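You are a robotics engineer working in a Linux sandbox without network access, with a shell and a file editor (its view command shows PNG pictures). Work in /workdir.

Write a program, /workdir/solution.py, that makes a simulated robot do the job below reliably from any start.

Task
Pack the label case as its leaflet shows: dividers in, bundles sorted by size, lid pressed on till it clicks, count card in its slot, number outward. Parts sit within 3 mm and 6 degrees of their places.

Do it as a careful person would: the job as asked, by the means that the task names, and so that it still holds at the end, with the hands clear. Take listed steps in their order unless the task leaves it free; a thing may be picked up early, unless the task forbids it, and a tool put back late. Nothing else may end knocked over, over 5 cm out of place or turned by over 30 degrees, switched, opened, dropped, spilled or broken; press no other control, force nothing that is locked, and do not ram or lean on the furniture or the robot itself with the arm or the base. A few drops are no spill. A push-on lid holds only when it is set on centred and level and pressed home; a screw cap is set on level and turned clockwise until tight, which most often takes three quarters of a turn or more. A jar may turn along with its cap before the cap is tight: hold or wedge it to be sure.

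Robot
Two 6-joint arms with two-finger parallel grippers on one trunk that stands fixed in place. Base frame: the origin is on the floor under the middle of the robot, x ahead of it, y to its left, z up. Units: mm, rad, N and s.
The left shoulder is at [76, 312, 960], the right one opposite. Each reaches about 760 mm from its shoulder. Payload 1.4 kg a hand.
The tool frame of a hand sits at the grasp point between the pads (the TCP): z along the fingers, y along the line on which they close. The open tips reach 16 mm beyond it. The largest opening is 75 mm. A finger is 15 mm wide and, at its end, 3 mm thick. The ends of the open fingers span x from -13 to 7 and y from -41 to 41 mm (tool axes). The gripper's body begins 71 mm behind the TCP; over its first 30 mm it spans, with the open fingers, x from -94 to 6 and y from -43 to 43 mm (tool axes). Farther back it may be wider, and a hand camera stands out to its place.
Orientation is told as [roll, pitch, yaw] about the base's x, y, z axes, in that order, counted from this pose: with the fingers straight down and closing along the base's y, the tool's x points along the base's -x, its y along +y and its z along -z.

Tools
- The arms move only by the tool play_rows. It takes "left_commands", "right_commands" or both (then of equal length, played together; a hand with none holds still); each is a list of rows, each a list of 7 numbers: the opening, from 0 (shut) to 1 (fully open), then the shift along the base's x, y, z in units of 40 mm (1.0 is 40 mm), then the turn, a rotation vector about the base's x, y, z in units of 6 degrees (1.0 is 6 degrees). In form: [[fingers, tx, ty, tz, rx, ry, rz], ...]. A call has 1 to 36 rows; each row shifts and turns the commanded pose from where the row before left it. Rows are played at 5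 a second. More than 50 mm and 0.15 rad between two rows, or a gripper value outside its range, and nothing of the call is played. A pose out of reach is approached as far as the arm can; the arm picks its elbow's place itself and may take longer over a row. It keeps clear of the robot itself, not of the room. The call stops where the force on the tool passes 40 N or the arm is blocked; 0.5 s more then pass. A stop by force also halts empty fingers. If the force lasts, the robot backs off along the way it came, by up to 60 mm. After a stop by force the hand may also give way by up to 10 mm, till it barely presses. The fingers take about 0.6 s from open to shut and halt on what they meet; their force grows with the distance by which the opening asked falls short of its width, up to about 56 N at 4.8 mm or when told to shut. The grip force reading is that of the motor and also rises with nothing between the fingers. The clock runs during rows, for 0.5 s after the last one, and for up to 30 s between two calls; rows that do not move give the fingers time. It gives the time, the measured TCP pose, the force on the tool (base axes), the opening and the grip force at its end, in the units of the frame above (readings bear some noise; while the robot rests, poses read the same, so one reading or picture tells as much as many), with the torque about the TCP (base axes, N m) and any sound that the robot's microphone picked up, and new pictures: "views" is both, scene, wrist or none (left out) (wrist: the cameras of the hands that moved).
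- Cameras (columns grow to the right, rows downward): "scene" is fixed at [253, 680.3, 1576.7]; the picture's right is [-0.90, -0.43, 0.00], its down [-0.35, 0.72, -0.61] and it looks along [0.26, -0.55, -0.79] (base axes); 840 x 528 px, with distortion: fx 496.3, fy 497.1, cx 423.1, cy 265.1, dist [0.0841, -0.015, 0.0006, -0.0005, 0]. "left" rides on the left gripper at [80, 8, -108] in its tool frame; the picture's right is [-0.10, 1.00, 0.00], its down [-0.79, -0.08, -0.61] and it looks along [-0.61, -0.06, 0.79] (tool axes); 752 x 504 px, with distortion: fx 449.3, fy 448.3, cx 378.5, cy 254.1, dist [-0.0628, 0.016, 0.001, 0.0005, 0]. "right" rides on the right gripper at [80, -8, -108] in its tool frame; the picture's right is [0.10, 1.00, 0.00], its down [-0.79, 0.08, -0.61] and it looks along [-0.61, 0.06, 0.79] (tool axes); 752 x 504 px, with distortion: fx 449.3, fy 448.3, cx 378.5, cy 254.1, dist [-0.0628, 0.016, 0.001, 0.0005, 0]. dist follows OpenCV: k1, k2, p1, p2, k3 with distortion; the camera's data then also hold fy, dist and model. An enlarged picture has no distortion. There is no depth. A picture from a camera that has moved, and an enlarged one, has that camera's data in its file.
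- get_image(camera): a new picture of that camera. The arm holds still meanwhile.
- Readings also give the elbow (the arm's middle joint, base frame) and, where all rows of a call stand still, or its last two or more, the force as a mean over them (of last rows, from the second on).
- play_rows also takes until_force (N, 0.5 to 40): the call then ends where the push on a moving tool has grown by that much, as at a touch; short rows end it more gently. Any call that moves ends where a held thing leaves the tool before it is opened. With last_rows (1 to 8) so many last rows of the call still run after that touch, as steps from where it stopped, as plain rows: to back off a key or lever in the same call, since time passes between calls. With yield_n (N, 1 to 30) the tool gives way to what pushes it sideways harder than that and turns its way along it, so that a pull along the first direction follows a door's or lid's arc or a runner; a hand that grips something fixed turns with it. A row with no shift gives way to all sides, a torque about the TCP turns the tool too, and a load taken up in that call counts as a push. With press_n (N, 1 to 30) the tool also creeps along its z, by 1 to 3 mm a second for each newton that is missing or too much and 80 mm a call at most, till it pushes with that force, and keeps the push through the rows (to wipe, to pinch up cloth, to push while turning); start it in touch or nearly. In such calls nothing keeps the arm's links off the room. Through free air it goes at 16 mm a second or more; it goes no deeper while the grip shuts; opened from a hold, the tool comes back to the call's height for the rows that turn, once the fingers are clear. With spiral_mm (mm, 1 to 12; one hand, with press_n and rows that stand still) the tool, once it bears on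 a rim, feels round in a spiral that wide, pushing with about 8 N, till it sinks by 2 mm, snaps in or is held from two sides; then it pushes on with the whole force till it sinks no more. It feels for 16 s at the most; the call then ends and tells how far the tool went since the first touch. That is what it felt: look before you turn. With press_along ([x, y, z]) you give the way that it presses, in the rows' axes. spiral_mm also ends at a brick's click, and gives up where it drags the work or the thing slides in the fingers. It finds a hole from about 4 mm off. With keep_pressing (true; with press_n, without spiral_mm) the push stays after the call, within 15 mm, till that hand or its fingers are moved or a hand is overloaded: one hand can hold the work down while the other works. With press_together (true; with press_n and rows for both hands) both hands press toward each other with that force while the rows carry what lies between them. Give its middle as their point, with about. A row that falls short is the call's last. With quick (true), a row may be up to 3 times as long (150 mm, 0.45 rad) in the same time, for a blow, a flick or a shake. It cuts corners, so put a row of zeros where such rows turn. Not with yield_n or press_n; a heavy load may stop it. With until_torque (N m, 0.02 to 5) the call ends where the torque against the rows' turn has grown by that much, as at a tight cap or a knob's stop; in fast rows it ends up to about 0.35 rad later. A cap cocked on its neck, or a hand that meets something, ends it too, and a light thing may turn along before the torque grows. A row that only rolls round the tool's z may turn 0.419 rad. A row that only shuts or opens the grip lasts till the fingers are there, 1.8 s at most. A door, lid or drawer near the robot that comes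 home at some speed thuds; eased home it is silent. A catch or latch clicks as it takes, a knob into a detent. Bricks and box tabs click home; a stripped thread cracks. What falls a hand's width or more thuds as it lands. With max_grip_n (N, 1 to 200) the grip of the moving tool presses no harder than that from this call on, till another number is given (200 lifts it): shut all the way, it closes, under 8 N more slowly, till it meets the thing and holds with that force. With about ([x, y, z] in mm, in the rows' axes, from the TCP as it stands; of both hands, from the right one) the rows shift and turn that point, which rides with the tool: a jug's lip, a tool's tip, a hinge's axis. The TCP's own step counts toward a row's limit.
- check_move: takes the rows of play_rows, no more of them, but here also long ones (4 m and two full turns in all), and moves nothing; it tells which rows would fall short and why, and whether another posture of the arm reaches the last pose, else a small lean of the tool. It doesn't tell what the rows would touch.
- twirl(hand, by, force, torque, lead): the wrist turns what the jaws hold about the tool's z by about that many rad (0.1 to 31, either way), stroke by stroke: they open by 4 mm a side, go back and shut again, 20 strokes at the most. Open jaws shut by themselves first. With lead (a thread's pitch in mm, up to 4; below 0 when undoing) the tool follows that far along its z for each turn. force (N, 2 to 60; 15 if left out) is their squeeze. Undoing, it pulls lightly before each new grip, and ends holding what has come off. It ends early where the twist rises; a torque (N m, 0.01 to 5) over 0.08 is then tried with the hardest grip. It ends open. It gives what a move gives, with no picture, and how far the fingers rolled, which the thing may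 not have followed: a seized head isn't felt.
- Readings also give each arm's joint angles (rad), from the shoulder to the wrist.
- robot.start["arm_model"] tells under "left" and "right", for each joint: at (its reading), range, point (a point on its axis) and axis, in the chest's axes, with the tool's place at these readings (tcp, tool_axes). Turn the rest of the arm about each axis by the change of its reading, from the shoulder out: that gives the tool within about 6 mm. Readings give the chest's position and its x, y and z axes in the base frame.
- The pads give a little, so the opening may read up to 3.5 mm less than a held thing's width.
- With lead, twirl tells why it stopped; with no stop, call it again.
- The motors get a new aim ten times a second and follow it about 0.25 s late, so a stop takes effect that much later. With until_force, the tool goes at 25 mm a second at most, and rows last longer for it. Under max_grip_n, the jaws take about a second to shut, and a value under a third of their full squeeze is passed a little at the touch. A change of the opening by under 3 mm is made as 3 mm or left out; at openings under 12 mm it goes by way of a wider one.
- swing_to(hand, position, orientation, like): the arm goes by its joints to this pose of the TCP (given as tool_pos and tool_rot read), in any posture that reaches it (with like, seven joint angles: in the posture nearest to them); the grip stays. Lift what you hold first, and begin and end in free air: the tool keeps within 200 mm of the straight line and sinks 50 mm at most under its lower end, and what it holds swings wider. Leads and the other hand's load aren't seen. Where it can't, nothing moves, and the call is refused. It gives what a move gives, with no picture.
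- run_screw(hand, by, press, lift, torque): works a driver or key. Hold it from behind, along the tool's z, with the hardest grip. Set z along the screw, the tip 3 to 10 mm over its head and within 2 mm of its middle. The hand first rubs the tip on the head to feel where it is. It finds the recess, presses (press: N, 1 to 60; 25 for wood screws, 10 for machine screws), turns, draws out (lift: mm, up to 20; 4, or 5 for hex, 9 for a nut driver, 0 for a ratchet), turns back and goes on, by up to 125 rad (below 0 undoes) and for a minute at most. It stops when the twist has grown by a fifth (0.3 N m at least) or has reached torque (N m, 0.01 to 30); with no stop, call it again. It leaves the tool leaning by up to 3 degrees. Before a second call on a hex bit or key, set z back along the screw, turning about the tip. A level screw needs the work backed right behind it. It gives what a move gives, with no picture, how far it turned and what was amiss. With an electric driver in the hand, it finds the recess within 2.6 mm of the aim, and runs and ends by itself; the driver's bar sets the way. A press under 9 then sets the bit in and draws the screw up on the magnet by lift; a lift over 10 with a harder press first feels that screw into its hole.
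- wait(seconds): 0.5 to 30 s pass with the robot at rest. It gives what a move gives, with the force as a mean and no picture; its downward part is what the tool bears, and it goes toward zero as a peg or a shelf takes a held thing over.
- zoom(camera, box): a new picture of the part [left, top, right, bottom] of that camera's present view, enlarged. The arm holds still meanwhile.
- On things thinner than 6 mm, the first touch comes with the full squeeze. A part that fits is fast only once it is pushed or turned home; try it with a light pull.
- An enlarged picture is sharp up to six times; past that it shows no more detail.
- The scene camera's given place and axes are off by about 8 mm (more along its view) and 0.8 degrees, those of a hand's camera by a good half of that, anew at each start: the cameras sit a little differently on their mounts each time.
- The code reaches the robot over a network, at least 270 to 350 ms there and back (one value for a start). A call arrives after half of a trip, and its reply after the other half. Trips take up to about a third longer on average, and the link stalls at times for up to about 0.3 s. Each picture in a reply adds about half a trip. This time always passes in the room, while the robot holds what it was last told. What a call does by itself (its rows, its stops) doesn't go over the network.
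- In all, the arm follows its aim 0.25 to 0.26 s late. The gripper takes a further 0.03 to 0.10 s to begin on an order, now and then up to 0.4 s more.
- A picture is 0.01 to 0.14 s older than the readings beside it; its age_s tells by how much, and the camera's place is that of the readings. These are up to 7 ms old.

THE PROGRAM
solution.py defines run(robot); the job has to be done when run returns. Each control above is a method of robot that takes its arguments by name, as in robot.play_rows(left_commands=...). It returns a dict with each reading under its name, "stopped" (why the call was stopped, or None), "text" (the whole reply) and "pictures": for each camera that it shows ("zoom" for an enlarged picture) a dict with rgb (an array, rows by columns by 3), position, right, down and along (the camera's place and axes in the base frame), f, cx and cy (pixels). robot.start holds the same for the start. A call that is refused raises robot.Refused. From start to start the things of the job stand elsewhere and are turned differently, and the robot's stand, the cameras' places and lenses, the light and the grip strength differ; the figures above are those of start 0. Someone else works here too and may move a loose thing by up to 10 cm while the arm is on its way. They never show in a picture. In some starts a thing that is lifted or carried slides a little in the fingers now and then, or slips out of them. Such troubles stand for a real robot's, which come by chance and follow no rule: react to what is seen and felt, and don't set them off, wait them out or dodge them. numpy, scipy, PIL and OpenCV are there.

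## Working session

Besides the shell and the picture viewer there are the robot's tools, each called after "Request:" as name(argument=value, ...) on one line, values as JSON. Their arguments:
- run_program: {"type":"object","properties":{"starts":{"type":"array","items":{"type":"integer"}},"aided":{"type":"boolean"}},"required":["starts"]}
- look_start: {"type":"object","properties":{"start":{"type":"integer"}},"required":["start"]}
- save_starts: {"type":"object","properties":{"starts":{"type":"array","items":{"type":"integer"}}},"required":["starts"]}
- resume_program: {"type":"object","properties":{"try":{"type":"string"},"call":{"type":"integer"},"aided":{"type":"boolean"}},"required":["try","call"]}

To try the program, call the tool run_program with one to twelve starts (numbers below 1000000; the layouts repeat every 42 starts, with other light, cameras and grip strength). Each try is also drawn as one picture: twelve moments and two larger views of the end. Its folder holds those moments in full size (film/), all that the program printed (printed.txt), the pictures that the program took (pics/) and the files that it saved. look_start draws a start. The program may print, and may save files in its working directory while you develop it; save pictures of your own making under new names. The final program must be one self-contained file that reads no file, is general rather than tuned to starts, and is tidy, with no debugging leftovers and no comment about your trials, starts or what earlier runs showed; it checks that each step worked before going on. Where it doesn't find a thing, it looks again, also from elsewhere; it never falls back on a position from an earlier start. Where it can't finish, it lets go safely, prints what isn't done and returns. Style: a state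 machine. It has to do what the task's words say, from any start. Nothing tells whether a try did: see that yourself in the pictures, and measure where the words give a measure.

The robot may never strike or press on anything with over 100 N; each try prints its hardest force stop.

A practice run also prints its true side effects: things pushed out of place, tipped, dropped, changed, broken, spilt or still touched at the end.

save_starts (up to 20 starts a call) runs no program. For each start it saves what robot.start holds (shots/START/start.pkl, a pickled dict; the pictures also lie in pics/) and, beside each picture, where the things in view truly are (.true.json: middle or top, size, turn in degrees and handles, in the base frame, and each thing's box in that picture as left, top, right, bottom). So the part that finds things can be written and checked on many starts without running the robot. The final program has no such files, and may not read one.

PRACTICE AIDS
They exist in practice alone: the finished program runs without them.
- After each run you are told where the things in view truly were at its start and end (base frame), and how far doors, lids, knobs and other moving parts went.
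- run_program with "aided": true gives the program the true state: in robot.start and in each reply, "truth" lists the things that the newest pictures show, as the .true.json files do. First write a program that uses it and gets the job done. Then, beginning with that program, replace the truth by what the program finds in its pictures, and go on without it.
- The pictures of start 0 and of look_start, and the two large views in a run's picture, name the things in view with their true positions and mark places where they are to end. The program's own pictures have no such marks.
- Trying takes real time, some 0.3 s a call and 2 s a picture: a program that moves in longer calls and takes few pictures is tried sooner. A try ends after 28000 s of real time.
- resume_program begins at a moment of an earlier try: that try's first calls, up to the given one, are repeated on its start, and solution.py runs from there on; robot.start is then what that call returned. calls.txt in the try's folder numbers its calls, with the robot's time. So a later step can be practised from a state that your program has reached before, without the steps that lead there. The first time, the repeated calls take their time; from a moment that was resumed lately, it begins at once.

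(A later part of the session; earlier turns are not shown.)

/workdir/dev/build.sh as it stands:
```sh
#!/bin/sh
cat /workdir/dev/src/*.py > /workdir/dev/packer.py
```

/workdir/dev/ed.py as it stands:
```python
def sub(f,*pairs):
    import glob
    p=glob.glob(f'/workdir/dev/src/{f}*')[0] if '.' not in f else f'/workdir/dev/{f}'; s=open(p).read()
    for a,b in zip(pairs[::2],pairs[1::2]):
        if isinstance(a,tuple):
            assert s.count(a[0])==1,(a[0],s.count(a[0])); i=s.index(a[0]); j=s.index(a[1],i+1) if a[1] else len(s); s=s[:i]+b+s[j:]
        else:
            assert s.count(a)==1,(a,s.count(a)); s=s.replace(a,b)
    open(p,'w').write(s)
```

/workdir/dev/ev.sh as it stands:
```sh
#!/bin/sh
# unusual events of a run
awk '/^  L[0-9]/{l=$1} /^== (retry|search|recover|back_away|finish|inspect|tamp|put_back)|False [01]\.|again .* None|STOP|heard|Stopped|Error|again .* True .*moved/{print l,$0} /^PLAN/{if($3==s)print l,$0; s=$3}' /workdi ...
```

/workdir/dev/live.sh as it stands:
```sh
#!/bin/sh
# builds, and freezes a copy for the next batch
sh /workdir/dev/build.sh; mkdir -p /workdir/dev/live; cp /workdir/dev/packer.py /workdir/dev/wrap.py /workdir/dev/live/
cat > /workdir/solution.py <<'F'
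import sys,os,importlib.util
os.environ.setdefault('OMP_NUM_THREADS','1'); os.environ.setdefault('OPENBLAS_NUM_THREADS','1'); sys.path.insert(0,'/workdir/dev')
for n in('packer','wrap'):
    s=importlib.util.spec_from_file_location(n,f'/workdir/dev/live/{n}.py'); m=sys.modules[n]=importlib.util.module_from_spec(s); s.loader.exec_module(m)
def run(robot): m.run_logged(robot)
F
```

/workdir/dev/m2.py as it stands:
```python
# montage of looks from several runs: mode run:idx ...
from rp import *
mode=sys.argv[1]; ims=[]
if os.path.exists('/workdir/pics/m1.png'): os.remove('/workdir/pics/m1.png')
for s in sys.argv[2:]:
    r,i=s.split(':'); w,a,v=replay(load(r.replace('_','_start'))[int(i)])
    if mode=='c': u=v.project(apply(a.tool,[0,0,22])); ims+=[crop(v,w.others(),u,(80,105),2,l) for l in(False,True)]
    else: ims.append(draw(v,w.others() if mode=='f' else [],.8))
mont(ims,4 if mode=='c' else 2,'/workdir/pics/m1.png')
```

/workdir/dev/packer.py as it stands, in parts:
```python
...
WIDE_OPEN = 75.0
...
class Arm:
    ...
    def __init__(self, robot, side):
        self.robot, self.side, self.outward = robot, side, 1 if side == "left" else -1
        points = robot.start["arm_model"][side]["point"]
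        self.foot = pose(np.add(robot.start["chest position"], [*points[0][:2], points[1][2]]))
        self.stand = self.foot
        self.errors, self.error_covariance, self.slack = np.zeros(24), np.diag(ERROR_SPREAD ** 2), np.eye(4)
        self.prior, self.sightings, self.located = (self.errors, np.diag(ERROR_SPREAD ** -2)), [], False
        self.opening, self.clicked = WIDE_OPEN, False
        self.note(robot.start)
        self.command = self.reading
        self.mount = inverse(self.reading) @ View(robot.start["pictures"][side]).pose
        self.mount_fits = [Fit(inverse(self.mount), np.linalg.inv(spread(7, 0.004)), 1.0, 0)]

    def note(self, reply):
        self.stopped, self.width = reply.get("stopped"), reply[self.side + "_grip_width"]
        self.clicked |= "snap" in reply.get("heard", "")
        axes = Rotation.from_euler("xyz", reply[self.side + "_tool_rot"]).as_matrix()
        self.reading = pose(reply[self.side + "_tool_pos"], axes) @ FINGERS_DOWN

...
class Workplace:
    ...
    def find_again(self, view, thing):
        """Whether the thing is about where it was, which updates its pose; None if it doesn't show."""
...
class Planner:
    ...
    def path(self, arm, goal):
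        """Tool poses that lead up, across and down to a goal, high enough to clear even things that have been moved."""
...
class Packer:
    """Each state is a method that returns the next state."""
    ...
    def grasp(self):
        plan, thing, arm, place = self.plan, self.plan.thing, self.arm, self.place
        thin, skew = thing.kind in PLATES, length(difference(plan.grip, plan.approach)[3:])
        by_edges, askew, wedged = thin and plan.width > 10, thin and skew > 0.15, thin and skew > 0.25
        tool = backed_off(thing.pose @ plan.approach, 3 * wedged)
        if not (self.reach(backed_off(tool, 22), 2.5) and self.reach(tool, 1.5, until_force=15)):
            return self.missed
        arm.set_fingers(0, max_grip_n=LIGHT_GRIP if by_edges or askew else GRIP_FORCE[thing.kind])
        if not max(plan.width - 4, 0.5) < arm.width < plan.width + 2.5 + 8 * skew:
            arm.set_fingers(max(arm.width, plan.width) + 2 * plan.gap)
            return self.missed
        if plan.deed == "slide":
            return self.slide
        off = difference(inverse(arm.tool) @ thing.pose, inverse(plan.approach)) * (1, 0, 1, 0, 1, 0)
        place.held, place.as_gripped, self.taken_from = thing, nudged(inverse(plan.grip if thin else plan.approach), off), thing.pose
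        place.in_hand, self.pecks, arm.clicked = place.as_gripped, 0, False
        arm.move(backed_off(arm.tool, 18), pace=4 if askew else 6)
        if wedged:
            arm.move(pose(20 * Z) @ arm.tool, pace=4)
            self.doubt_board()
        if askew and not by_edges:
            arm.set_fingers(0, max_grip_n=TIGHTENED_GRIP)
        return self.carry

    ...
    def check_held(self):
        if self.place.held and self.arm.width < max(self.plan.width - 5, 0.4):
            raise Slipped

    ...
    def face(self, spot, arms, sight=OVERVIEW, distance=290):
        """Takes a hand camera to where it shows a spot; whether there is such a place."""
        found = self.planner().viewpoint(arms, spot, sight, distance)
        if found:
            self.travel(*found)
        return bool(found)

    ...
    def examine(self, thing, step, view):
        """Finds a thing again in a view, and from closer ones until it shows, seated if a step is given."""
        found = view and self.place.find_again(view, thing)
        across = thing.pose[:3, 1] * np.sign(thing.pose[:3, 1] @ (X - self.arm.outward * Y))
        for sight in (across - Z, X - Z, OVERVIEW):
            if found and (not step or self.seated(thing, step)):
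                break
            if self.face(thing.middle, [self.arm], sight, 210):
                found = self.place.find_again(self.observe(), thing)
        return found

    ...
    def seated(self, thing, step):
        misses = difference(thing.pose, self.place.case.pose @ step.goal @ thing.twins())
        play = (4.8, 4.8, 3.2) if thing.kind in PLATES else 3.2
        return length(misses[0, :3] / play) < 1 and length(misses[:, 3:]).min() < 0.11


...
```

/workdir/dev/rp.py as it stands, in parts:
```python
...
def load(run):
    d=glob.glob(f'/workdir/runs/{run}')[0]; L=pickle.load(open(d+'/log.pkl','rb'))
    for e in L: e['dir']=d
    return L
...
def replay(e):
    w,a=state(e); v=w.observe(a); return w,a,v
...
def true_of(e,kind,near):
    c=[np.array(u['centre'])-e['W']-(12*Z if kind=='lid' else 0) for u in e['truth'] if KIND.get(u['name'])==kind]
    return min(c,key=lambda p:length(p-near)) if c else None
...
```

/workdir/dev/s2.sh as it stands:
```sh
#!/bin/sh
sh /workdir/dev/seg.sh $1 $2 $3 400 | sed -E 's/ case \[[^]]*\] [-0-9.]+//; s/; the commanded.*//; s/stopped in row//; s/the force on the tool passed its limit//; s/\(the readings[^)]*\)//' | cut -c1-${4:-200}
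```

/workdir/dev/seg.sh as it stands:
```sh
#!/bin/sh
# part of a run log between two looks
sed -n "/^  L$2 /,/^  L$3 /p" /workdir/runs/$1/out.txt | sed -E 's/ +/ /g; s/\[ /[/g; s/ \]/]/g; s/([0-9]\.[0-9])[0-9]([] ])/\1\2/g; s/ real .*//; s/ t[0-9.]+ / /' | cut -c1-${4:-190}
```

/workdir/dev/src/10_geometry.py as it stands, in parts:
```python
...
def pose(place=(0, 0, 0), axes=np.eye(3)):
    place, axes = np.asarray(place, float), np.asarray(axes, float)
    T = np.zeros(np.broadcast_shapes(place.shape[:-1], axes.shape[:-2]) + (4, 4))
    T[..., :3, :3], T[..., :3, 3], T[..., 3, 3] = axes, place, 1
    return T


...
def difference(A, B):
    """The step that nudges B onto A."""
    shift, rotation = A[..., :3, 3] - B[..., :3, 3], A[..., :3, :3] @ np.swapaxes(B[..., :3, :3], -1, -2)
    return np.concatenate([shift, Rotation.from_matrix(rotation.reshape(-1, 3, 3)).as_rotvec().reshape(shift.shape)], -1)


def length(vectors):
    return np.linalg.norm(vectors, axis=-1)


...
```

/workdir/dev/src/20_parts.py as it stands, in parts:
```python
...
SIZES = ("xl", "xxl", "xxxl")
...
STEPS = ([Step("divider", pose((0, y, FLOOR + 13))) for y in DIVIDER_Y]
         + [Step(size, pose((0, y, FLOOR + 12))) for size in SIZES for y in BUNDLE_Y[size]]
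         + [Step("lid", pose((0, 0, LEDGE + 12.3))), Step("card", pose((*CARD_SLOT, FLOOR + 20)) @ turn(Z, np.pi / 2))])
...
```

View /workdir/pics/m1.png

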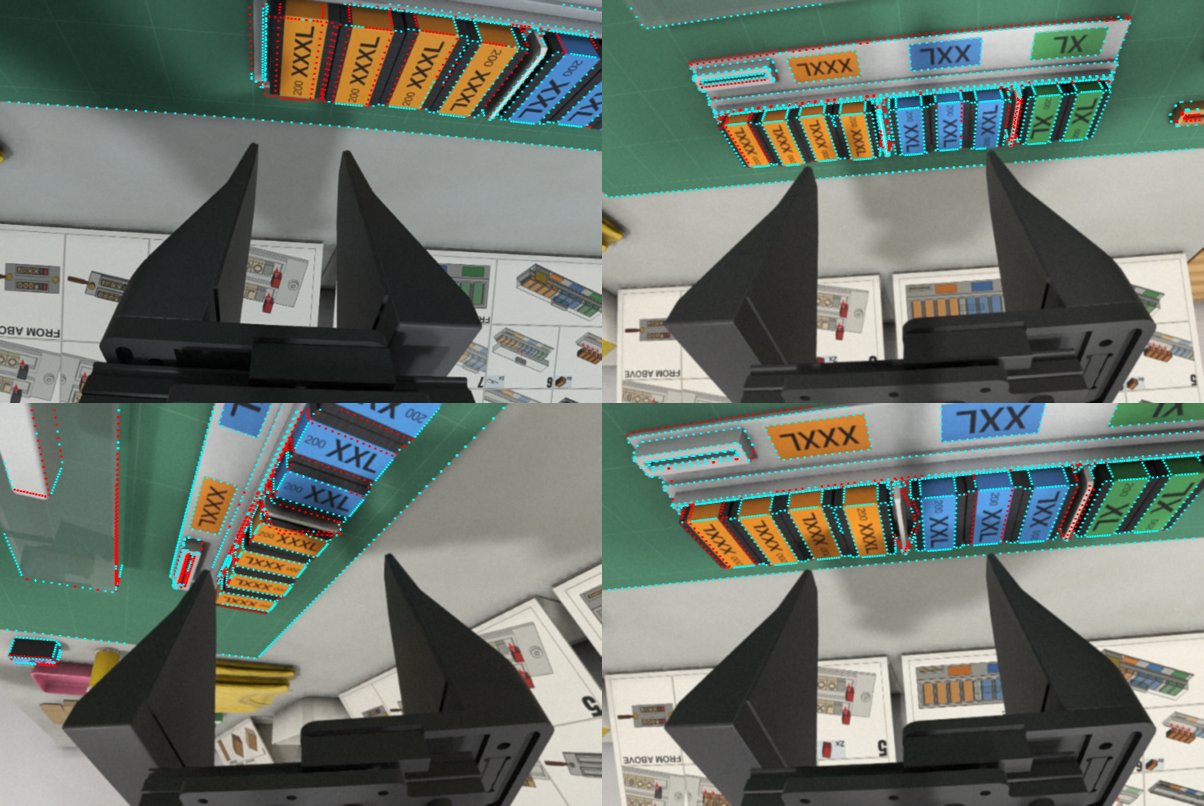

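```bash
cd /workdir/dev; cat src/30_vision.py; cat v13.py
```

```text
# ------------------------------------------------------------------------------------- vision

# One finger's outline as the hand camera sees it (tool axes, y from the pad outwards): up the
# outer edge, over the tip and down the far edge of the pad.
FINGER = np.array([[6.04, 22.87, -49.0], [5.98, 13.22, -25.75], [5.88, 7.56, -11.94], [5.71, 6.13, -3.3],
                   [5.91, 2.59, 15.5], [5.0, 0.15, 15.57], [-5.22, 0.04, 15.21], [-17.84, 0.05, 1.17],
                   [-32.99, 1.1, -15.45], [-44.75, 1.91, -28.38]])

Probes = namedtuple("Probes", "points pixels normals contrast doubt")
Fit = namedtuple("Fit", "pose information share count")


def contrast(before, after):
    return np.log((after + 15) / (before + 15))


def hue_and_brightness(change):
    return change - change.mean(-1, keepdims=True), change.mean(-1)


def chroma(rgb):
    logs = np.log(np.asarray(rgb, np.float32) + 10)
    return logs - logs.mean(-1, keepdims=True)


class View:
    """A picture, with the pose that its camera is believed to have."""

    def __init__(self, picture):
        self.image = cv2.GaussianBlur(np.asarray(picture["rgb"], np.float32), (0, 0), 0.7)
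        self.size = np.array(self.image.shape[1::-1])
        self.lens = np.array([[picture["f"], 0, picture["cx"]],
                              [0, picture.get("fy", picture["f"]), picture["cy"]], [0, 0, 1.0]])
        self.distortion = np.array(picture.get("dist", np.zeros(5)), float)
        axes = Rotation.from_matrix(np.c_[picture["right"], picture["down"], picture["along"]]).as_matrix()
        self.pose = pose(picture["position"], axes)
        self.free = np.ones(self.image.shape[:2], np.uint8)

    @property
    def eye(self):
        return self.pose[:3, 3]

    def project(self, points):
        local = (points - self.eye) @ self.pose[:3, :3]
        depth = np.maximum(local[..., 2], 0.1)
        x, y, (k1, k2, p1, p2) = local[..., 0] / depth, local[..., 1] / depth, self.distortion[:4]
        r = np.minimum(x * x + y * y, 2.5)
        gain = 1 + k1 * r + k2 * r * r + 2 * p1 * np.clip(y, -2, 2) + 2 * p2 * np.clip(x, -2, 2)
        return np.stack([x * gain + p2 * r, y * gain + p1 * r], -1) * np.diag(self.lens)[:2] + self.lens[:2, 2]

    def rays(self, pixels):
        flat = cv2.undistortPoints(np.asarray(pixels, float).reshape(-1, 1, 2), self.lens, self.distortion)[:, 0]
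        rays = np.c_[flat, np.ones(len(flat))] @ self.pose[:3, :3].T
        return rays / length(rays)[:, None]

    def on_level(self, pixel, z):
        ray = self.rays(pixel)[0]
        return self.eye + ray * (z - self.eye[2]) / min(ray[2], -0.01)

    def shows(self, pixels):
        inside = ((pixels > 4) & (pixels < self.size - 5)).all(-1)
        index = np.clip(pixels, 0, self.size - 1).astype(int)
        return inside & (self.free[index[..., 1], index[..., 0]] > 0)

    def colours(self, pixels):
        grid = pixels.astype(np.float32).reshape(len(pixels), -1, 2)
        found = cv2.remap(self.image, grid, None, cv2.INTER_LINEAR, borderMode=cv2.BORDER_REPLICATE)
        return found.reshape(pixels.shape[:-1] + (3,))

    def hide_hand(self, tool, opening):
        """Marks the part of the picture that the hand's own fingers and body cover."""
        root = [[-80, 2, -60], [6, 2, -66], [6, 29, -66], [6, 28, -56]]
        outlines = [(np.r_[FINGER, root] + Y * opening / 2) * (1, side, 1) for side in (-1, 1)]
        outlines.append(np.array([[7, -45, -62], [7, 45, -62], [7, 45, -90], [7, -45, -90]]))
        covered = np.zeros_like(self.free)
        for outline in outlines:
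            cv2.fillPoly(covered, [self.project(apply(tool, outline)).round().astype(np.int32)], 1)
        self.free = 1 - cv2.dilate(covered, np.ones((9, 9)))

    def balanced(self):
        """The picture, tinted so that the green board has its usual colour."""
        rgb = self.image[::4, ::4].reshape(-1, 3)
        mat = rgb[length(chroma(rgb) - chroma(COLOURS["mat"])) < 0.17]
        return self.image * np.float32(COLOURS["mat"] / np.median(mat, 0) if len(mat) > 200 else 1)

    def materials(self):
        """A mask for each material, from the colour of each pixel."""
        rgb, names = self.balanced, BUNDLES + ("card", "mat", "wood", "case")
        hues, known = chroma(rgb), chroma([COLOURS[name] for name in names])
        nearest = (hues @ known.T - (known ** 2).sum(1) / 2).argmax(-1)
        masks = {name: nearest == index for index, name in enumerate(names)}
        brightness = rgb.max(-1)
        masks["cloth"] = (masks["case"] & (brightness < 75)) | (brightness < 28)
        masks["white"] = masks["case"] & (brightness > 85) & (length(hues - known[-1]) < 0.11)
        return {name: mask & (self.free > 0) for name, mask in masks.items()}

    def glossy_materials(self):
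        """The same masks, widened for gloss: it greys a bundle's cloth, and fades its band to the hue of wood or board."""
        rgb, masks, known = self.balanced, self.materials, chroma([COLOURS[name] for name in BUNDLES])
        nearest = (chroma(rgb) @ (known.T / length(known))).argmax(-1)
        faded = masks["wood"] | masks["mat"] & (rgb.max(-1) > 148)
        bands = {name: masks[name] | faded & (nearest == index) for index, name in enumerate(BUNDLES)}
        return masks | bands | dict(cloth=masks["cloth"] | masks["case"] & (rgb.max(-1) < 100))


def edge_probes(view, thing, others):
    """Points on the thing's edges that should show, with the change of colour expected across each."""
    ends = apply(thing.pose, thing.edges)
    spans = ends[:, 1] - ends[:, 0]
    pixels_per_mm = view.lens[0, 0] / np.maximum(length(ends.mean(1) - view.eye), 90)
    sizes = length(spans) * pixels_per_mm
    counts = np.clip(sizes / 8, 1 if len(ends) > 100 else np.clip(sizes / 2.5, 1, 12), 100).astype(int)
    edge = np.repeat(np.arange(len(ends)), counts)
    along = (np.arange(len(edge)) - (np.cumsum(counts) - counts)[edge] + 0.5) / counts[edge]
    points = ends[edge, 0] + along[:, None] * spans[edge]
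    pixels = view.project(points)
    tangents = (view.project(points + 0.001 * spans[edge]) - pixels) * 1000
    keep = view.shows(pixels) & (length(tangents) * np.minimum(along, 1 - along) > 2)
    solids = Solids([thing] + others)
    sight = points[keep] - view.eye
    depths = Solids([thing] + others, thing.kind != "case").cast(view.eye, sight / length(sight)[:, None])[0]
    keep[keep] = depths > length(sight) - 0.15
    if keep.sum() < 8:
        return None
    points, pixels, tangents = points[keep], pixels[keep], tangents[keep]
    normals = tangents[:, ::-1] * (-1, 1) / length(tangents)[:, None]
    (_, facing_a, seen_a), (_, facing_b, seen_b) = (solids.cast(view.eye, view.rays(pixels + k * normals)) for k in (-1.5, 1.5))
    change, shaded = contrast(seen_a, seen_b), np.minimum(facing_a[:, 2], facing_b[:, 2]) < 0.6
    doubt = 0.15 * shaded + 0.4 * (thing.kind == "divider")  # How bright a divider looks depends on the shadows.
    keep = length(change) > 0.06
    if keep.sum() < 8:
        return None
    return Probes(points[keep], pixels[keep], normals[keep], change[keep], doubt[keep])


def finger_probes(view, tool, opening):
    points, normals = [], []
    for side, k in itertools.product((-1, 1), range(len(FINGER) - 1)):
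        a, b = apply(tool, (FINGER[k:k + 2] + Y * opening / 2) * (1, side, 1))
        tangent = view.project(b) - view.project(a)
        count = max(6, int(length(tangent) / 5))
        along = np.linspace(0.05, 0.95, count) if length(b - a) > 5 else np.linspace(0.4, 0.6, count)
        points.append(a + along[:, None] * (b - a))
        normals.append(np.tile(side * tangent[::-1] * (-1, 1) / length(tangent), (count, 1)))
    points = np.concatenate(points)
    return Probes(points, view.project(points), np.concatenate(normals), np.full(points.shape, 0.8),
                  np.full(len(points), 0.15))


def edge_matches(view, probes, radius):
    """For each probe, the offsets along its normal of the likeliest edges, and their scores."""
    steps = np.arange(-radius - 3, radius + 4)
    lines = probes.pixels[:, None] + steps[:, None] * probes.normals[:, None]
    across = probes.normals[:, None, ::-1] * (1, -1)
    profile = sum(view.colours(lines + k * across) for k in (-1.5, 0, 1.5)) / 3
    slope = length(profile[:, 2:] - profile[:, :-2])
    before, here, after = slope[:, 1:-3], slope[:, 2:-2], slope[:, 3:-1]
    hue, brightness = hue_and_brightness(contrast(profile[:, 1:-5], profile[:, 5:-1]))
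    due_hue, due_brightness = hue_and_brightness(0.85 * probes.contrast[:, None])
    doubt = probes.doubt[:, None]
    misfit = (length(hue - due_hue) / (0.03 + 0.4 * length(due_hue) + 0.03 * (doubt > 0))) ** 2
    misfit += ((brightness - due_brightness) / (0.1 + 0.35 * np.abs(due_brightness) + 0.5 * length(due_hue) + doubt)) ** 2
    strength = np.minimum(np.hypot(2.5 * length(hue), brightness) / np.minimum(np.hypot(2.5 * length(due_hue), due_brightness), 0.15), 1)
    scores = np.exp(-0.5 * misfit) * strength ** 2 * ((here > before) & (here >= after) & (here > 3))
    offsets = steps[3:-3] + np.clip(0.5 * (before - after) / np.minimum(before - 2 * here + after, -1e-6), -1, 1)
    best = np.argsort(-scores, 1)[:, :5]
    return np.take_along_axis(offsets, best, 1), np.take_along_axis(scores, best, 1)


def fit_pose(view, probe, expected, covariance, radius, camera=False):
    """Fits a pose so that the edges given by probe(pose) fall on edges of the picture.

    The pose is a thing's, or with camera=True the view's own. It is drawn towards the expected
    one as the covariance allows; edges are first sought within radius pixels.
    """
    current, stiffness = expected, np.linalg.inv(covariance)
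    radii = [int(r) for r in (radius, radius / 2, radius / 5) if r >= 5] + [4, 3]
    for radius in radii:
        probes = probe(current)
        if probes is None:
            return Fit(expected, np.zeros((6, 6)), 0.0, 0)
        moved = view.project(probes.points + 0.05 * np.eye(3)[:, None]) - probes.pixels
        slopes = (moved * probes.normals).sum(2).T / 0.05
        slopes = np.c_[slopes, np.cross(probes.points - current[:3, 3], slopes)] * (-1 if camera else 1)
        offsets, scores = edge_matches(view, probes, radius)
        pull, step = stiffness @ difference(current, expected), np.zeros(6)
        for blur in np.geomspace(0.6 * radius, max(0.6, radius / 10), 14):
            votes = scores * np.exp(-0.5 * ((offsets - (slopes @ step)[:, None]) / blur) ** 2)
            total = votes.sum(1)
            weights = total / (total + 0.08) * np.sqrt(scores.max(1))
            weighted = slopes.T * weights / (2 * blur) ** 2
            targets = (votes * offsets).sum(1) / (total + 1e-12)
            step = np.linalg.solve(weighted @ slopes + stiffness, weighted @ targets - pull)
        current = nudged(current, step)
    hue, brightness = hue_and_brightness(probes.contrast)
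    matched = weights[np.hypot(2.5 * length(hue), brightness) > 0.15] > 0.35
    return Fit(current, weighted @ slopes, float(matched.sum() / max(len(matched), 1)), len(matched))


def fit_camera(view, landmark, others, expected, covariance, radius):
    """Fits the camera by a wide search, and close to where it is expected if that matches clearly better."""
    def probe(where):
        trial.pose = where
        return edge_probes(trial, landmark, others)

    trial = copy.copy(view)
    near, far = (fit_pose(trial, probe, expected, covariance, r, camera=True) for r in (4, radius))
    return near if near.share > far.share + 0.03 else far


def fit_thing(view, kind, expected, others, covariance, radius):
    """Fits a thing close to where it is expected, and from farther off if that matches clearly better."""
    near, far = (fit_pose(view, lambda where: edge_probes(view, Thing(kind, where), others), expected, covariance, r)
                 for r in (4, radius))
    return far if far.share > near.share + 0.03 else near


def loosened(fit, covariance):
    return fit._replace(information=fit.information @ np.linalg.inv(np.eye(6) + covariance @ fit.information))


def merged(fits):
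    first, information = fits[0].pose, sum(fit.information for fit in fits)
    pull = sum(fit.information @ difference(fit.pose, first) for fit in fits)
    step = np.linalg.solve(information + np.linalg.inv(spread(30, 0.1)), pull)
    return fits[0]._replace(pose=nudged(first, step), information=information)


def blobs(mask, least):
    """The middles and areas of the patches of a mask, largest first."""
    mask = cv2.morphologyEx(mask.astype(np.uint8), cv2.MORPH_CLOSE, np.ones((3, 3)))
    _, _, stats, middles = cv2.connectedComponentsWithStats(cv2.morphologyEx(mask, cv2.MORPH_OPEN, np.ones((3, 3))))
    return sorted(((m, s[4]) for m, s in zip(middles[1:], stats[1:]) if s[4] >= least), key=lambda b: -b[1])


def find_case(view, model, contents=()):
    """Seeks the size stickers in a view whose frame has z = 0 on the board.

    Returns the case's rough pose in that frame and the camera's fit in the case's own frame, or None.
    """
    def agreement(case, material, points):
        pixels = view.project(apply(case, points))
        shown = view.materials[material][tuple(pixels[view.shows(pixels)].astype(int).T[::-1])]
        return (shown.sum() + 1) / (len(shown) + 2)

    marks = {size: [(STICKER_X + x, middle + y, FLOOR) for x in (-7, 7) for y in range(-20, 21, 5)]
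             for size, middle in STICKER_Y.items()}
    marks["case"] = [(STICKER_X + x, y, FLOOR) for x in (-7, 0, 7) for y in (-22, -13, -4, 60, 70, 79)]
    marks["mat"] = [(x, y, 0) for x in (-85, -72, 60) for y in range(-200, 201, 20)]
    spots = {size: [view.on_level(m, FLOOR) for m, _ in blobs(view.materials[size], 20)[:10]] for size in SIZES}
    guesses = []
    for first, second in itertools.combinations(SIZES, 2):
        for a, b in itertools.product(spots[first], spots[second]):
            if abs(length(a - b) / (STICKER_Y[first] - STICKER_Y[second]) - 1) < 0.25:
                middle = (STICKER_X, (STICKER_Y[first] + STICKER_Y[second]) / 2, FLOOR)
                guesses.append(pose((a + b) / 2) @ turn(Z, np.arctan2(b[0] - a[0], a[1] - b[1])) @ inverse(pose(middle)))
    guesses.sort(key=lambda case: -sum(agreement(case, *mark) for mark in marks.items()))
    found = [(case, fit_camera(view, Thing(model, pose()), list(contents), inverse(case) @ view.pose, spread(30, 0.08), 40))
             for case in guesses[:3]]
    return max((f for f in found if f[1].share > 0.5 and f[1].count > 120), key=lambda f: f[1].share, default=None)


def resting_turns(kind):
    """The ways in which a thing of this kind may be found lying, flat or propped on an edge."""
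    half_turn, full_turn = (turn(Z, np.radians(np.arange(0, end, 10))) for end in (180, 360))
    if kind == UNKNOWN:
        return half_turn @ turn(X, np.pi / 2)
    if kind in BUNDLES:
        return np.concatenate([half_turn, half_turn @ turn(X, np.pi / 2), half_turn @ turn(Y, np.pi / 2),
                               full_turn @ turn(X, 0.4), full_turn @ turn(Y, 0.35)])
    return np.concatenate([half_turn @ turn(X, np.pi / 2), half_turn, full_turn @ turn(X, 0.9)])


def match_patch(view, kind, pixel, level):
    """The few poses of a thing that rests on a level that would best explain the coloured patch at a pixel."""
    shrink = min(1.0, length(view.on_level(pixel, level) - view.eye) / view.lens[0, 0])
    thing, boxes = Thing(kind, None), SHAPES[kind][:2 if kind in BUNDLES else 1]
    crop = np.array([[shrink, 0, 64 - shrink * pixel[0]], [0, shrink, 64 - shrink * pixel[1]]])
    evidence = [cv2.warpAffine((2 * view.glossy_materials[b.material].astype(np.float32) - 1) * view.free, crop, (128, 128))
                for b in boxes]
    found = []
    for turned in resting_turns(kind):
        height = level + thing.reach(turned)
        where = pose(view.on_level(pixel, height)) @ turned
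        eye, drawing = apply(inverse(where), view.eye), np.zeros((80, 80), np.uint8)
        for index, b in enumerate(boxes):
            corners = ((view.project(apply(where, CORNERS * b.half)) - pixel) * shrink + 40).round().astype(np.int32)
            for axis in (0, 2) if index else (0, 1, 2):
                if abs(eye[axis]) > b.half[axis]:
                    cv2.fillConvexPoly(drawing, cv2.convexHull(corners[CORNERS[:, axis] * eye[axis] > 0]), index + 1)
        scores = [cv2.matchTemplate(e, (drawing == index + 1).astype(np.float32), cv2.TM_CCORR) * (index + 1)
                  for index, e in enumerate(evidence)]
        _, best, _, at = cv2.minMaxLoc(sum(scores) * (scores[0] > 0))
        found.append((best, pose(view.on_level(pixel + (np.array(at) - 24) / shrink, height)) @ turned))
    return [where for score, where in sorted(found, key=lambda f: -f[0])[:3] if score > 100]


def match_lid(view, bare):
    """The pose of the lid that would best explain where the bare board looks paler than elsewhere."""
    green, half, cell = chroma(COLOURS["mat"]), SHAPES["lid"][0].half, 3
    paleness = (np.clip(1 - chroma(view.balanced) @ green / (green @ green), 0, 0.5) - 0.2) * bare * view.free
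    grid = np.moveaxis(np.mgrid[-480:300:cell, -480:480:cell, 2 * half[2]:2 * half[2] + 1], 0, -1)[:, :, 0]
    evidence = cv2.remap(paleness.astype(np.float32), view.project(grid).astype(np.float32), None, cv2.INTER_LINEAR)
    found = []
    for turned in turn(Z, np.radians(np.arange(0, 180, 2))):
        drawing = np.zeros((111, 111), np.float32)
        for border, value in ((12, -1), (0, 1)):
            corners = apply(turned, CORNERS * (half + border))[:, 1::-1] / cell + 55
            cv2.fillConvexPoly(drawing, cv2.convexHull(corners.round().astype(np.int32)), value)
        _, best, _, (column, row) = cv2.minMaxLoc(cv2.matchTemplate(evidence, drawing, cv2.TM_CCORR))
        found.append((best, pose(grid[row + 55, column + 55] - half[2] * Z) @ turned))
    return [where for score, where in sorted(found, key=lambda f: -f[0])[:1] if score > 150]


def shows_print(view, thing, axis, others):
    """Whether the thing's face on this axis that is turned to the camera is printed; None if it can't be told."""
    eye = apply(inverse(thing.pose), view.eye)
    side = np.sign(eye[axis]) * thing.half[axis]
    reach = (4, 16)[axis == 1]
    grid = [np.insert([a, b], axis, side) for b in np.linspace(-reach, reach, 9) for a in np.arange(-18.0, 19)]
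    points = apply(thing.pose, grid)
    sight, pixels = points - view.eye, view.project(points)
    shown = view.shows(pixels) & (Solids(others).cast(view.eye, sight / length(sight)[:, None])[0] > length(sight))
    steepness = (abs(eye[axis]) - abs(side)) / length(eye)
    if steepness < 0.25 or shown.mean() < 0.7:
        return None
    brightness = (np.log(view.colours(pixels).mean(1) + 5) * shown).reshape(9, -1)
    strokes = np.percentile(cv2.morphologyEx(brightness, cv2.MORPH_BLACKHAT, np.ones((1, 9))).ravel()[shown], 90)
    if strokes > 0.09:
        return True
    return False if strokes < 0.055 and steepness * view.lens[0, 0] > 0.7 * length(eye) else None


from rp import *
import collections
C=collections.Counter(); ang=[]
for d in sorted(sum([glob.glob(f'/workdir/runs/{p}_start*') for p in sys.argv[1:]],[])):
    r=os.path.basename(d); L=load(r); txt=open(d+'/out.txt').read().splitlines(); todo=[]; st=''
    for l in txt:
        if l.startswith('PLAN'): step=int(l.split()[2]); pack=' pack ' in l
        if l.startswith('== '): st=l.split()[1]
        if l.startswith('  L') and st=='verify' and pack and step in(0,1,12): todo.append((int(l.split()[0][1:]),step))
    for i,s in todo:
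        e=L[i]; w,a,v=replay(e); k=STEPS[s].kind; g=w.case.pose@STEPS[s].goal
        t=min((t for t in w.things if t.kind==k),key=lambda t:length(t.middle-g[:3,3])); t.pose=g
        f=w.find_again(v,t); ok=Packer.seated(type('P',(),dict(place=w)),t,STEPS[s]); tr=true_of(e,k,g[:3,3]); m=difference(t.pose,g)
        C[k,f,bool(ok)]+=1
        if f: ang.append(length(m[3:]))
        if not(f and ok) or tr is not None and abs(tr[2]-g[2,3])>1.5: print(r,i,k,f,ok,m.round(2),None if tr is None else (tr-g[:3,3]).round(1))
print(C,np.percentile(ang,[50,90,95,99]).round(3))
```

```bash
cd /workdir/dev; ls ../runs | sed 's/_start.*//' | uniq -c | tail -14 | tr '\n' ' '; echo; cat > x1.py <<'E'
# inspect views: every packed thing from its nominal pose
from rp import *
import collections
C=collections.Counter()
for d in sorted(sum([glob.glob(f'/workdir/runs/{p}_start*') for p in sys.argv[1:]],[])):
    r=os.path.basename(d)
    if not os.path.exists(d+'/log.pkl'): continue
    L=load(r)
    for i,e in enumerate(L):
        if e['st']!='inspect': continue
        try: w,a,v=replay(e)
        except Exception as x: print(r,i,repr(x)); continue
        lid=any(t.kind=='lid' and t.packed for t in w.things)
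        for s in (STEPS[-2:] if lid else STEPS[:-2]):
            g=w.case.pose@s.goal; k=s.kind
            t=min((t for t in w.things if t.kind==k),key=lambda t:length(t.middle-g[:3,3]),default=None)
            if t is None: continue
            keep=t.pose; t.pose=g
            f=w.find_again(v,t); ok=Packer.seated(type('P',(),dict(place=w)),t,s); tr=true_of(e,k,g[:3,3]); m=difference(t.pose,g)
            C['bundle' if k in SIZES else k,f,bool(ok)]+=1
            if not(f and ok): print(r,i,k,s.goal[1,3],f,ok,m.round(2),None if tr is None else (tr-g[:3,3]).round(1))
            t.pose=keep
print(C)
E
export OMP_NUM_THREADS=1; (python x1.py 030 031 032 > /tmp/a.txt 2>&1 &  python x1.py 033 035 036 > /tmp/b.txt 2>&1; wait); cat /tmp/a.txt /tmp/b.txt | cut -c1-200
```

```text
     12 023      12 024      12 025      12 026       1 027      12 028       1 029      12 030       1 031      12 032      12 033      12 034       8 035       8 036 
030_start300 136 divider 76.6 True False [ 0.01 -2.77 -1.6   0.39  0.03  0.  ] [0.4 0.5 0. ]
030_start300 138 xxxl -125.3 None True [0. 0. 0. 0. 0. 0.] [-0.5  0.5  0. ]
Counter({('bundle', True, True): 233, ('divider', True, True): 51, ('lid', True, True): 23, ('card', True, True): 23, ('divider', True, False): 1, ('bundle', None, True): 1})
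033_start402 125 divider 76.6 False True [0. 0. 0. 0. 0. 0.] [0.2 0.6 0. ]
033_start402 126 divider -20.2 None True [0. 0. 0. 0. 0. 0.] [ 1.1 -1.3 -0. ]
033_start402 126 xxxl -40.1 None True [0. 0. 0. 0. 0. 0.] [ 1.3 -0.4 -0. ]
033_start402 126 xxxl -68.5 None True [0. 0. 0. 0. 0. 0.] [ 0.5  0.  -0. ]
033_start402 126 xxxl -96.9 None True [0. 0. 0. 0. 0. 0.] [ 1.7 -0.6 -0. ]
033_start402 126 xxxl -125.3 None True [0. 0. 0. 0. 0. 0.] [ 2.  -1.2 -0. ]
033_start410 111 divider -20.2 False True [0. 0. 0. 0. 0. 0.] [-0.2  0.6  0. ]
033_start410 111 divider 76.6 False True [0. 0. 0. 0. 0. 0.] [-0.5  0.8  0. ]
033_start410 112 divider 76.6 True False [ 0.1   3.71  0.06 -0.35 -0.01 -0.02] [-0.6  0.6  0. ]
033_start410 112 xxxl -125.3 None True [0. 0. 0. 0. 0. 0.] [-1.1  0.5  0. ]
033_start410 113 divider -20.2 None True [0. 0. 0. 0. 0. 0.] [-0.2 -0.1  0. ]
033_start410 113 xxxl -40.1 None True [0. 0. 0. 0. 0. 0.] [-0.5 -0.2  0. ]
033_start410 113 xxxl -68.5 None True [0. 0. 0. 0. 0. 0.] [-1.   0.2  0. ]
033_start410 113 xxxl -96.9 None True [0. 0. 0. 0. 0. 0.] [-1.5 -0.4  0. ]
033_start410 113 xxxl -125.3 None True [0. 0. 0. 0. 0. 0.] [-0.9  0.   0. ]
036_start48 115 divider -20.2 True False [ 0.   -0.68  6.89 -0.13  0.29 -0.02] [0.2 0.6 0. ]
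036_start48 116 divider 76.6 None True [0. 0. 0. 0. 0. 0.] [-0.9 -0.2  0. ]
036_start48 116 xl 96.7 None True [0. 0. 0. 0. 0. 0.] [0.1 0.7 0. ]
036_start48 116 xl 125.1 None True [0. 0. 0. 0. 0. 0.] [-0.9  0.3  0. ]
Counter({('bundle', True, True): 214, ('divider', True, True): 42, ('lid', True, True): 16, ('card', True, True): 16, ('bundle', None, True): 11, ('divider', False, True): 3, ('divider', None, True): 
```

```bash
cd /workdir/runs; for f in $(grep -l 'left the tool' 0*/out.txt); do awk -v f=$f '/^PLAN/{p=$4" "$0} /left the tool/{print f, $1, substr(p,1,110)}' $f; done | sed -E 's/ +/ /g; s/\/out.txt//; s/PLAN//' | cut -c1-140; echo; grep -l 'left the tool' 026*/calls.txt 034*/calls.txt 2>/dev/null; cd ../dev; sh ev.sh 036_start56 150 | tail -8; cat drop_lid2.txt
```

```text
019_start44 #218 xxl  step 4 xxl at [-254. 245. 12.] left w 27.8 gap 7.0 pack cost 3.15 grip [ 0. -33. 180.] skew 0 tar
019_start95 #180 xl  step 3 xl at [-166. 211. 12.] left w 27.8 gap 7.0 pack cost 1.36 grip [ 0. -18. 0.] skew 0 targe
021_start102 #373 xxxl  step 10 xxxl at [-263. -94. 11.] left w 27.8 gap 7.0 relay cost 4.63 grip [ 0. 30. 180.] skew 0
021_start108 #392 xxxl  step 10 xxxl at [ -81. -234. 12.] right w 27.8 gap 7.0 pack cost 1.16 grip [0. 0. 0.] skew 0 targe
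022_start13 #14 
023_start138 #679 lid  step 11 lid at [-139. -29. 12.] left w 56.0 gap 7.0 pack cost 6.47 grip [ 0. -42. 0.] skew 0 ta
024_start94 #225 xl  step 3 xl at [-268. 86. 10.] left w 27.8 gap 7.0 pack cost 5.23 grip [ 0. -36. 0.] skew 11 targ
025_start104 #89 xl  step 2 xl at [-208. 110. 12.] left w 27.8 gap 7.0 pack cost 2.08 grip [ 0. -15. 180.] skew 0 targe
030_start303 #282 xxxl  step 10 xxxl at [-225. 176. 12.] right w 27.8 gap 7.0 pack cost 4.31 grip [ 0. -18. 0.] skew 1
030_start303 #283 xxxl  step 10 xxxl at [-225. 176. 12.] right w 27.8 gap 7.0 pack cost 4.31 grip [ 0. -18. 0.] skew 1
036_start42 #458 lid  step 11 lid at [-123. 40. 13.] left w 56.0 gap 7.0 pack cost 1.24 grip [ 0. -24. 0.] skew 0 ta
036_start45 #359 lid  step 11 lid at [-81. -0. 26.] left w 56.0 gap 7.0 relay cost 5.91 grip [ 0. -12. 0.] skew 0 targ
036_start54 #54 divider  step 0 divider at [-33. 245. 13.] left w 2.4 gap 7.0 pack cost 12.98 grip [ 0. -36. 0.] skew 

L7 PLAN step 0 divider at [-33 245 13] left w 2 gap 7 pack cost 0 grip [0 -6 0] skew 0
L99 == inspect #302 
L101 == recover #313 
L104 == search #321 
L107 PLAN step 11 lid at [-94 -12 12] left w 56 gap 7 pack cost 0 grip [0 -3 0] skew 0
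L108 again lid False 0.09/423 at [-93 -12 12 ] [-0 -0 -0] ERR [-12 -3 -6]
L108 == search #332 
L120 == finish #363 
from packer import *
import packer
def main(P):
    rng=np.random.default_rng(int(abs(P.robot.start['left_tool_pos'][0])*10)); left=[3]
    choose,carry=P.choose,P.carry
    def choose2():
        if P.index==11 and P.place.lacks('lid') and not P.place.lost: return None
        return choose()
    def carry2():
        if left[0] and P.place.held.kind=='lid' and P.plan.deed=='pack' and not P.pecks:
            left[0]-=1; arm=P.arm; play=arm.play
            def dropping(steps,**o):
                n=rng.integers(3,7); N=len(steps); steps=steps[:n+1]
                rows=np.c_[np.zeros(len(steps)),steps/np.repeat([40,np.radians(6)],3)]; rows[-2:,0]=.9
                arm.note(P.robot.play_rows(**{arm.side+'_commands':rows.tolist()})); arm.command=arm.reading
                del arm.play; arm.width=0; print('DROP',n,N,arm.tool[:3,3]); return False
            arm.play=dropping
        return carry()
    choose2.__name__='choose'; P.choose,P.carry=choose2,carry2
    P.run()
def run(robot): m.run_logged(robot,main)
```

```bash
cd /workdir/dev; cat > /tmp/e.py <<'E'
from ed import *
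sub('40','self.opening, self.clicked = WIDE_OPEN, False','self.opening, self.clicked, self.emptied = WIDE_OPEN, False, False',
'''        self.clicked |= "snap" in reply.get("heard", "")
''','''        self.clicked |= "snap" in reply.get("heard", "")
        self.emptied |= "left the tool" in (self.stopped or "")
''')
sub('70','place.in_hand, self.pecks, arm.clicked = place.as_gripped, 0, False','place.in_hand, self.pecks, arm.clicked, arm.emptied = place.as_gripped, 0, False, False',
'if self.place.held and self.arm.width < max(self.plan.width - 5, 0.4):','if self.place.held and (self.arm.emptied or self.arm.width < max(self.plan.width - 5, 0.4)):',
'''                break
            if self.face(thing.middle, [self.arm], sight, 210):''','''                break
            if thing.packed:
                thing.pose = self.place.case.pose @ step.goal
            if self.face(thing.middle, [self.arm], sight, 210):''')
E
PYTHONPATH=. python /tmp/e.py; sh build.sh; grep -n 'FALLEN\|DROP' ../runs/036_start{56,42,45}/out.txt | cut -c1-150; sh s2.sh 036_start45 120 126 170 | tail -22; python m2.py r 036_56:102 036_56:103 036_56:104 036_56:108
```

```text
../runs/036_start56/out.txt:498:DROP 5 11 [-49.87  -9.21  98.93]
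../runs/036_start56/out.txt:509:  FALLEN 3
../runs/036_start56/out.txt:559:  FALLEN 3
../runs/036_start42/out.txt:591:DROP 6 8 [-57.5   44.94 103.3 ]
../runs/036_start42/out.txt:602:  FALLEN 3 [-79.81  14.53  33.8 ] [  1. -11.   1.]  ERR [ 3.8  1.5 -2.2]
../runs/036_start42/out.txt:646:DROP 3 10 [-117.27   40.01  100.99]
../runs/036_start42/out.txt:657:  FALLEN 3 [-149.58   43.42    9.6 ] [-0.  1. -0.]  ERR [ 1.  -0.6 -2.4]
../runs/036_start42/out.txt:674:DROP 4 10 [-100.89   38.34  100.54]
../runs/036_start42/out.txt:685:  FALLEN 3 [-123.2    39.89   13.48] [ 0. -3. -1.]  ERR [ 1.4 -0.1 -1.5]
../runs/036_start42/out.txt:714:  FALLEN 3 [-102.32   39.03   28.59] [ -0. -32.   1.]  ERR [5.3 0.  3.6]
../runs/036_start45/out.txt:530:DROP 6 10 [-50.51   8.86 101.33]
../runs/036_start45/out.txt:541:  FALLEN 3 [-81.36  -0.33  26.35] [  1. -30.  -2.]  ERR [ 7.2 -0.3  1.4]
../runs/036_start45/out.txt:568:  FALLEN 3 [-129.78   17.14   10.57] [ 0. -1.  0.]  ERR [ 1.8 -0.9 -1.4]
../runs/036_start45/out.txt:585:DROP 6 10 [-53.74  13.31  99.36]
../runs/036_start45/out.txt:596:  FALLEN 3 [-74.32  12.    26.24] [  1. -30.   1.]  ERR [ 6.3 -0.   1.2]
../runs/036_start45/out.txt:644:DROP 3 10 [-87.76  11.67 101.76]
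../runs/036_start45/out.txt:655:  FALLEN 3 [-113.54   13.12   12.93] [ 0. -5.  1.]  ERR [ 3.1 -0.9 -2.1]
 #387 l n2 g70 d [1.4 0.9 -7.9] w 70.0 0.1 F [-5.1, 2.2, 0.0] 
 #388 l n4 g70 d [-0.2 0.1 -22.2] w 70.0 0.1 F [0.0, 0.2, 0.7] {'until_force': 15} 
 #389 l n1 g70 d [0.0 0.0 -0.3] w 70.0 0.1 F [0.1, 0.6, 1.3] {'until_force': 15} 
 #390 l n2 g0 d [0. 0. 0.] w 55.1 56.4 F [-0.5, 1.0, 0.6] {'max_grip_n': 200} 
 #391 l n4 g0 d [-0.1 -0.2 18.2] w 55.1 55.6 F [0.2, -0.3, -1.1] 
== carry #391
 #392 l n10 g0 d [-36.7 5.9 12.7] w 55.1 55.7 F [-5.5, 3.8, -0.8] 
 L123 #393 tool [-130.3 17.3 84.3] lag 0.5 b0.74/115 c0.80/494 h0.77/453 h0.82/417 off [-1.1 -0.0 31.8] [0.6 0.2 0.0] slide [-0.0 0.0 1.3] 0.3 ERR [1.4 0.5 -1.]
== set_down #393
 #394 l n7 g0 d [0.3 0.3 -25.4] w 55.1 56.0 F [3.5, -1.7, -1.9] 
 L124 #395 tool [-130.3 18.0 57.4] lag -0.7 b0.79/76 c0.82/496 h0.88/360 h0.86/367 off [-1.2 0.4 6.] [-0.3 -0.4 0.0] slide [0.1 0.1 0.2] -0.2 ERR [1.3 -0.1 0.2]
 #396 l n1 g0 d [1.2 -0.1 -2.8] w 55.1 56.1 F [-2.8, 1.7, -0.2] 
 #397 l n1 g0 d [-0.0 0.0 -3.0] w 55.1 56.1 F [-2.1, 1.3, -0.3] 
 #398 l n1 g0 d [-0.0 0. -2.0] w 55.1 56.1 F [1.6, -1.2, 5.0] 
 #399 l n1 g0 d [-0.0 0. -1.4] w 55.1 55.9 F [2.8, -2.8, 4.5] 
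 L125 #400 tool [-128.7 16.8 53.7] lag 4.2 b0.81/69 c0.81/507 h0.67/379 h0.83/309 off [0.1 -0.6 2.2] [-0.1 -0.2 -0.1] slide [0.0 0.1 0.2] -0.2 ERR [1.7 -0.1 0.5]
== release #400
 #401 l n2 g61 d [0. 0. 0.] w 61.2 0.0 F [-1.6, -0.2, 0.2] 
 #402 l n3 g61 d [0.1 -0.9 16.6] w 61.2 0.1 F [0.8, 0.2, -0.7] 
 #403 l n2 g61 d [0.5 0.0 34.5] w 61.2 0.0 F [-0.6, -0.2, -1.3] 
== verify #403
 L126 #404 tool [-128.8 17.1 99.0] lag -0.1 b0.61/153 c0.83/598
```

View /workdir/pics/m1.png

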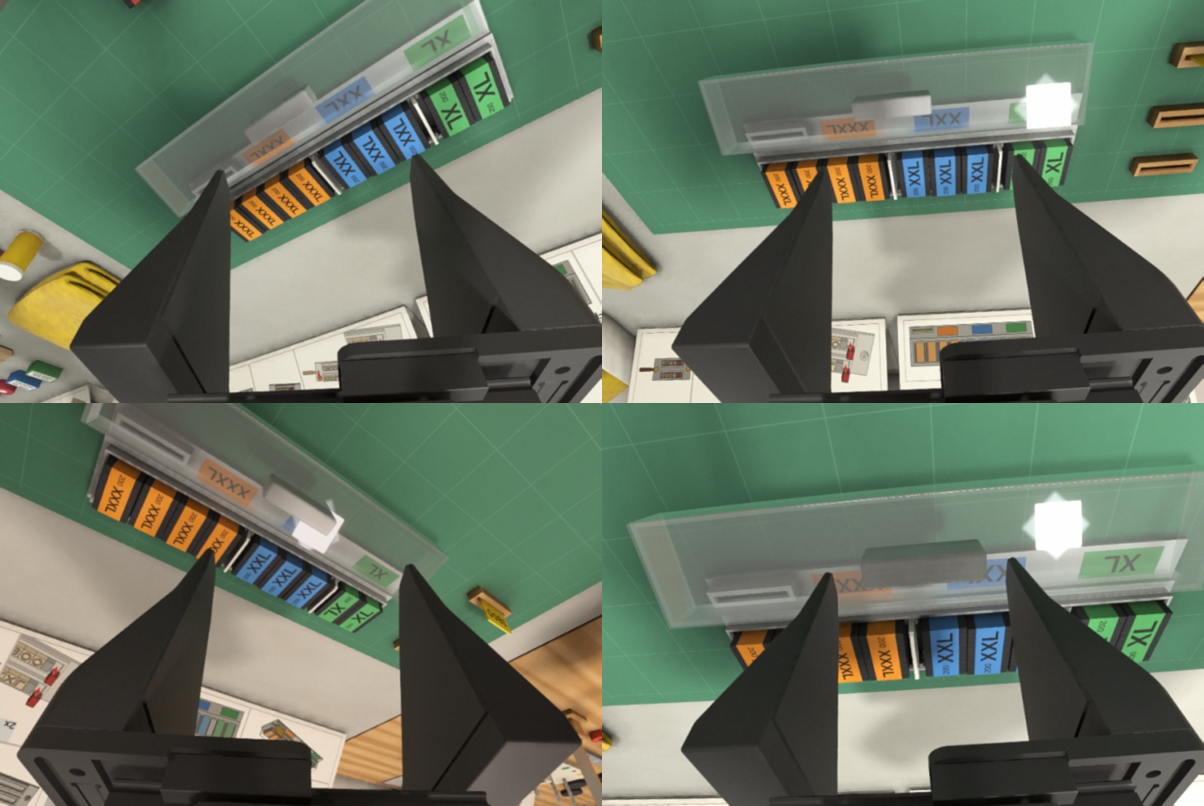

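```bash
cd /workdir/dev; sh live.sh; python -m pyflakes packer.py 2>&1 | head
```

```text
python3.13: No module named pyflakes
```

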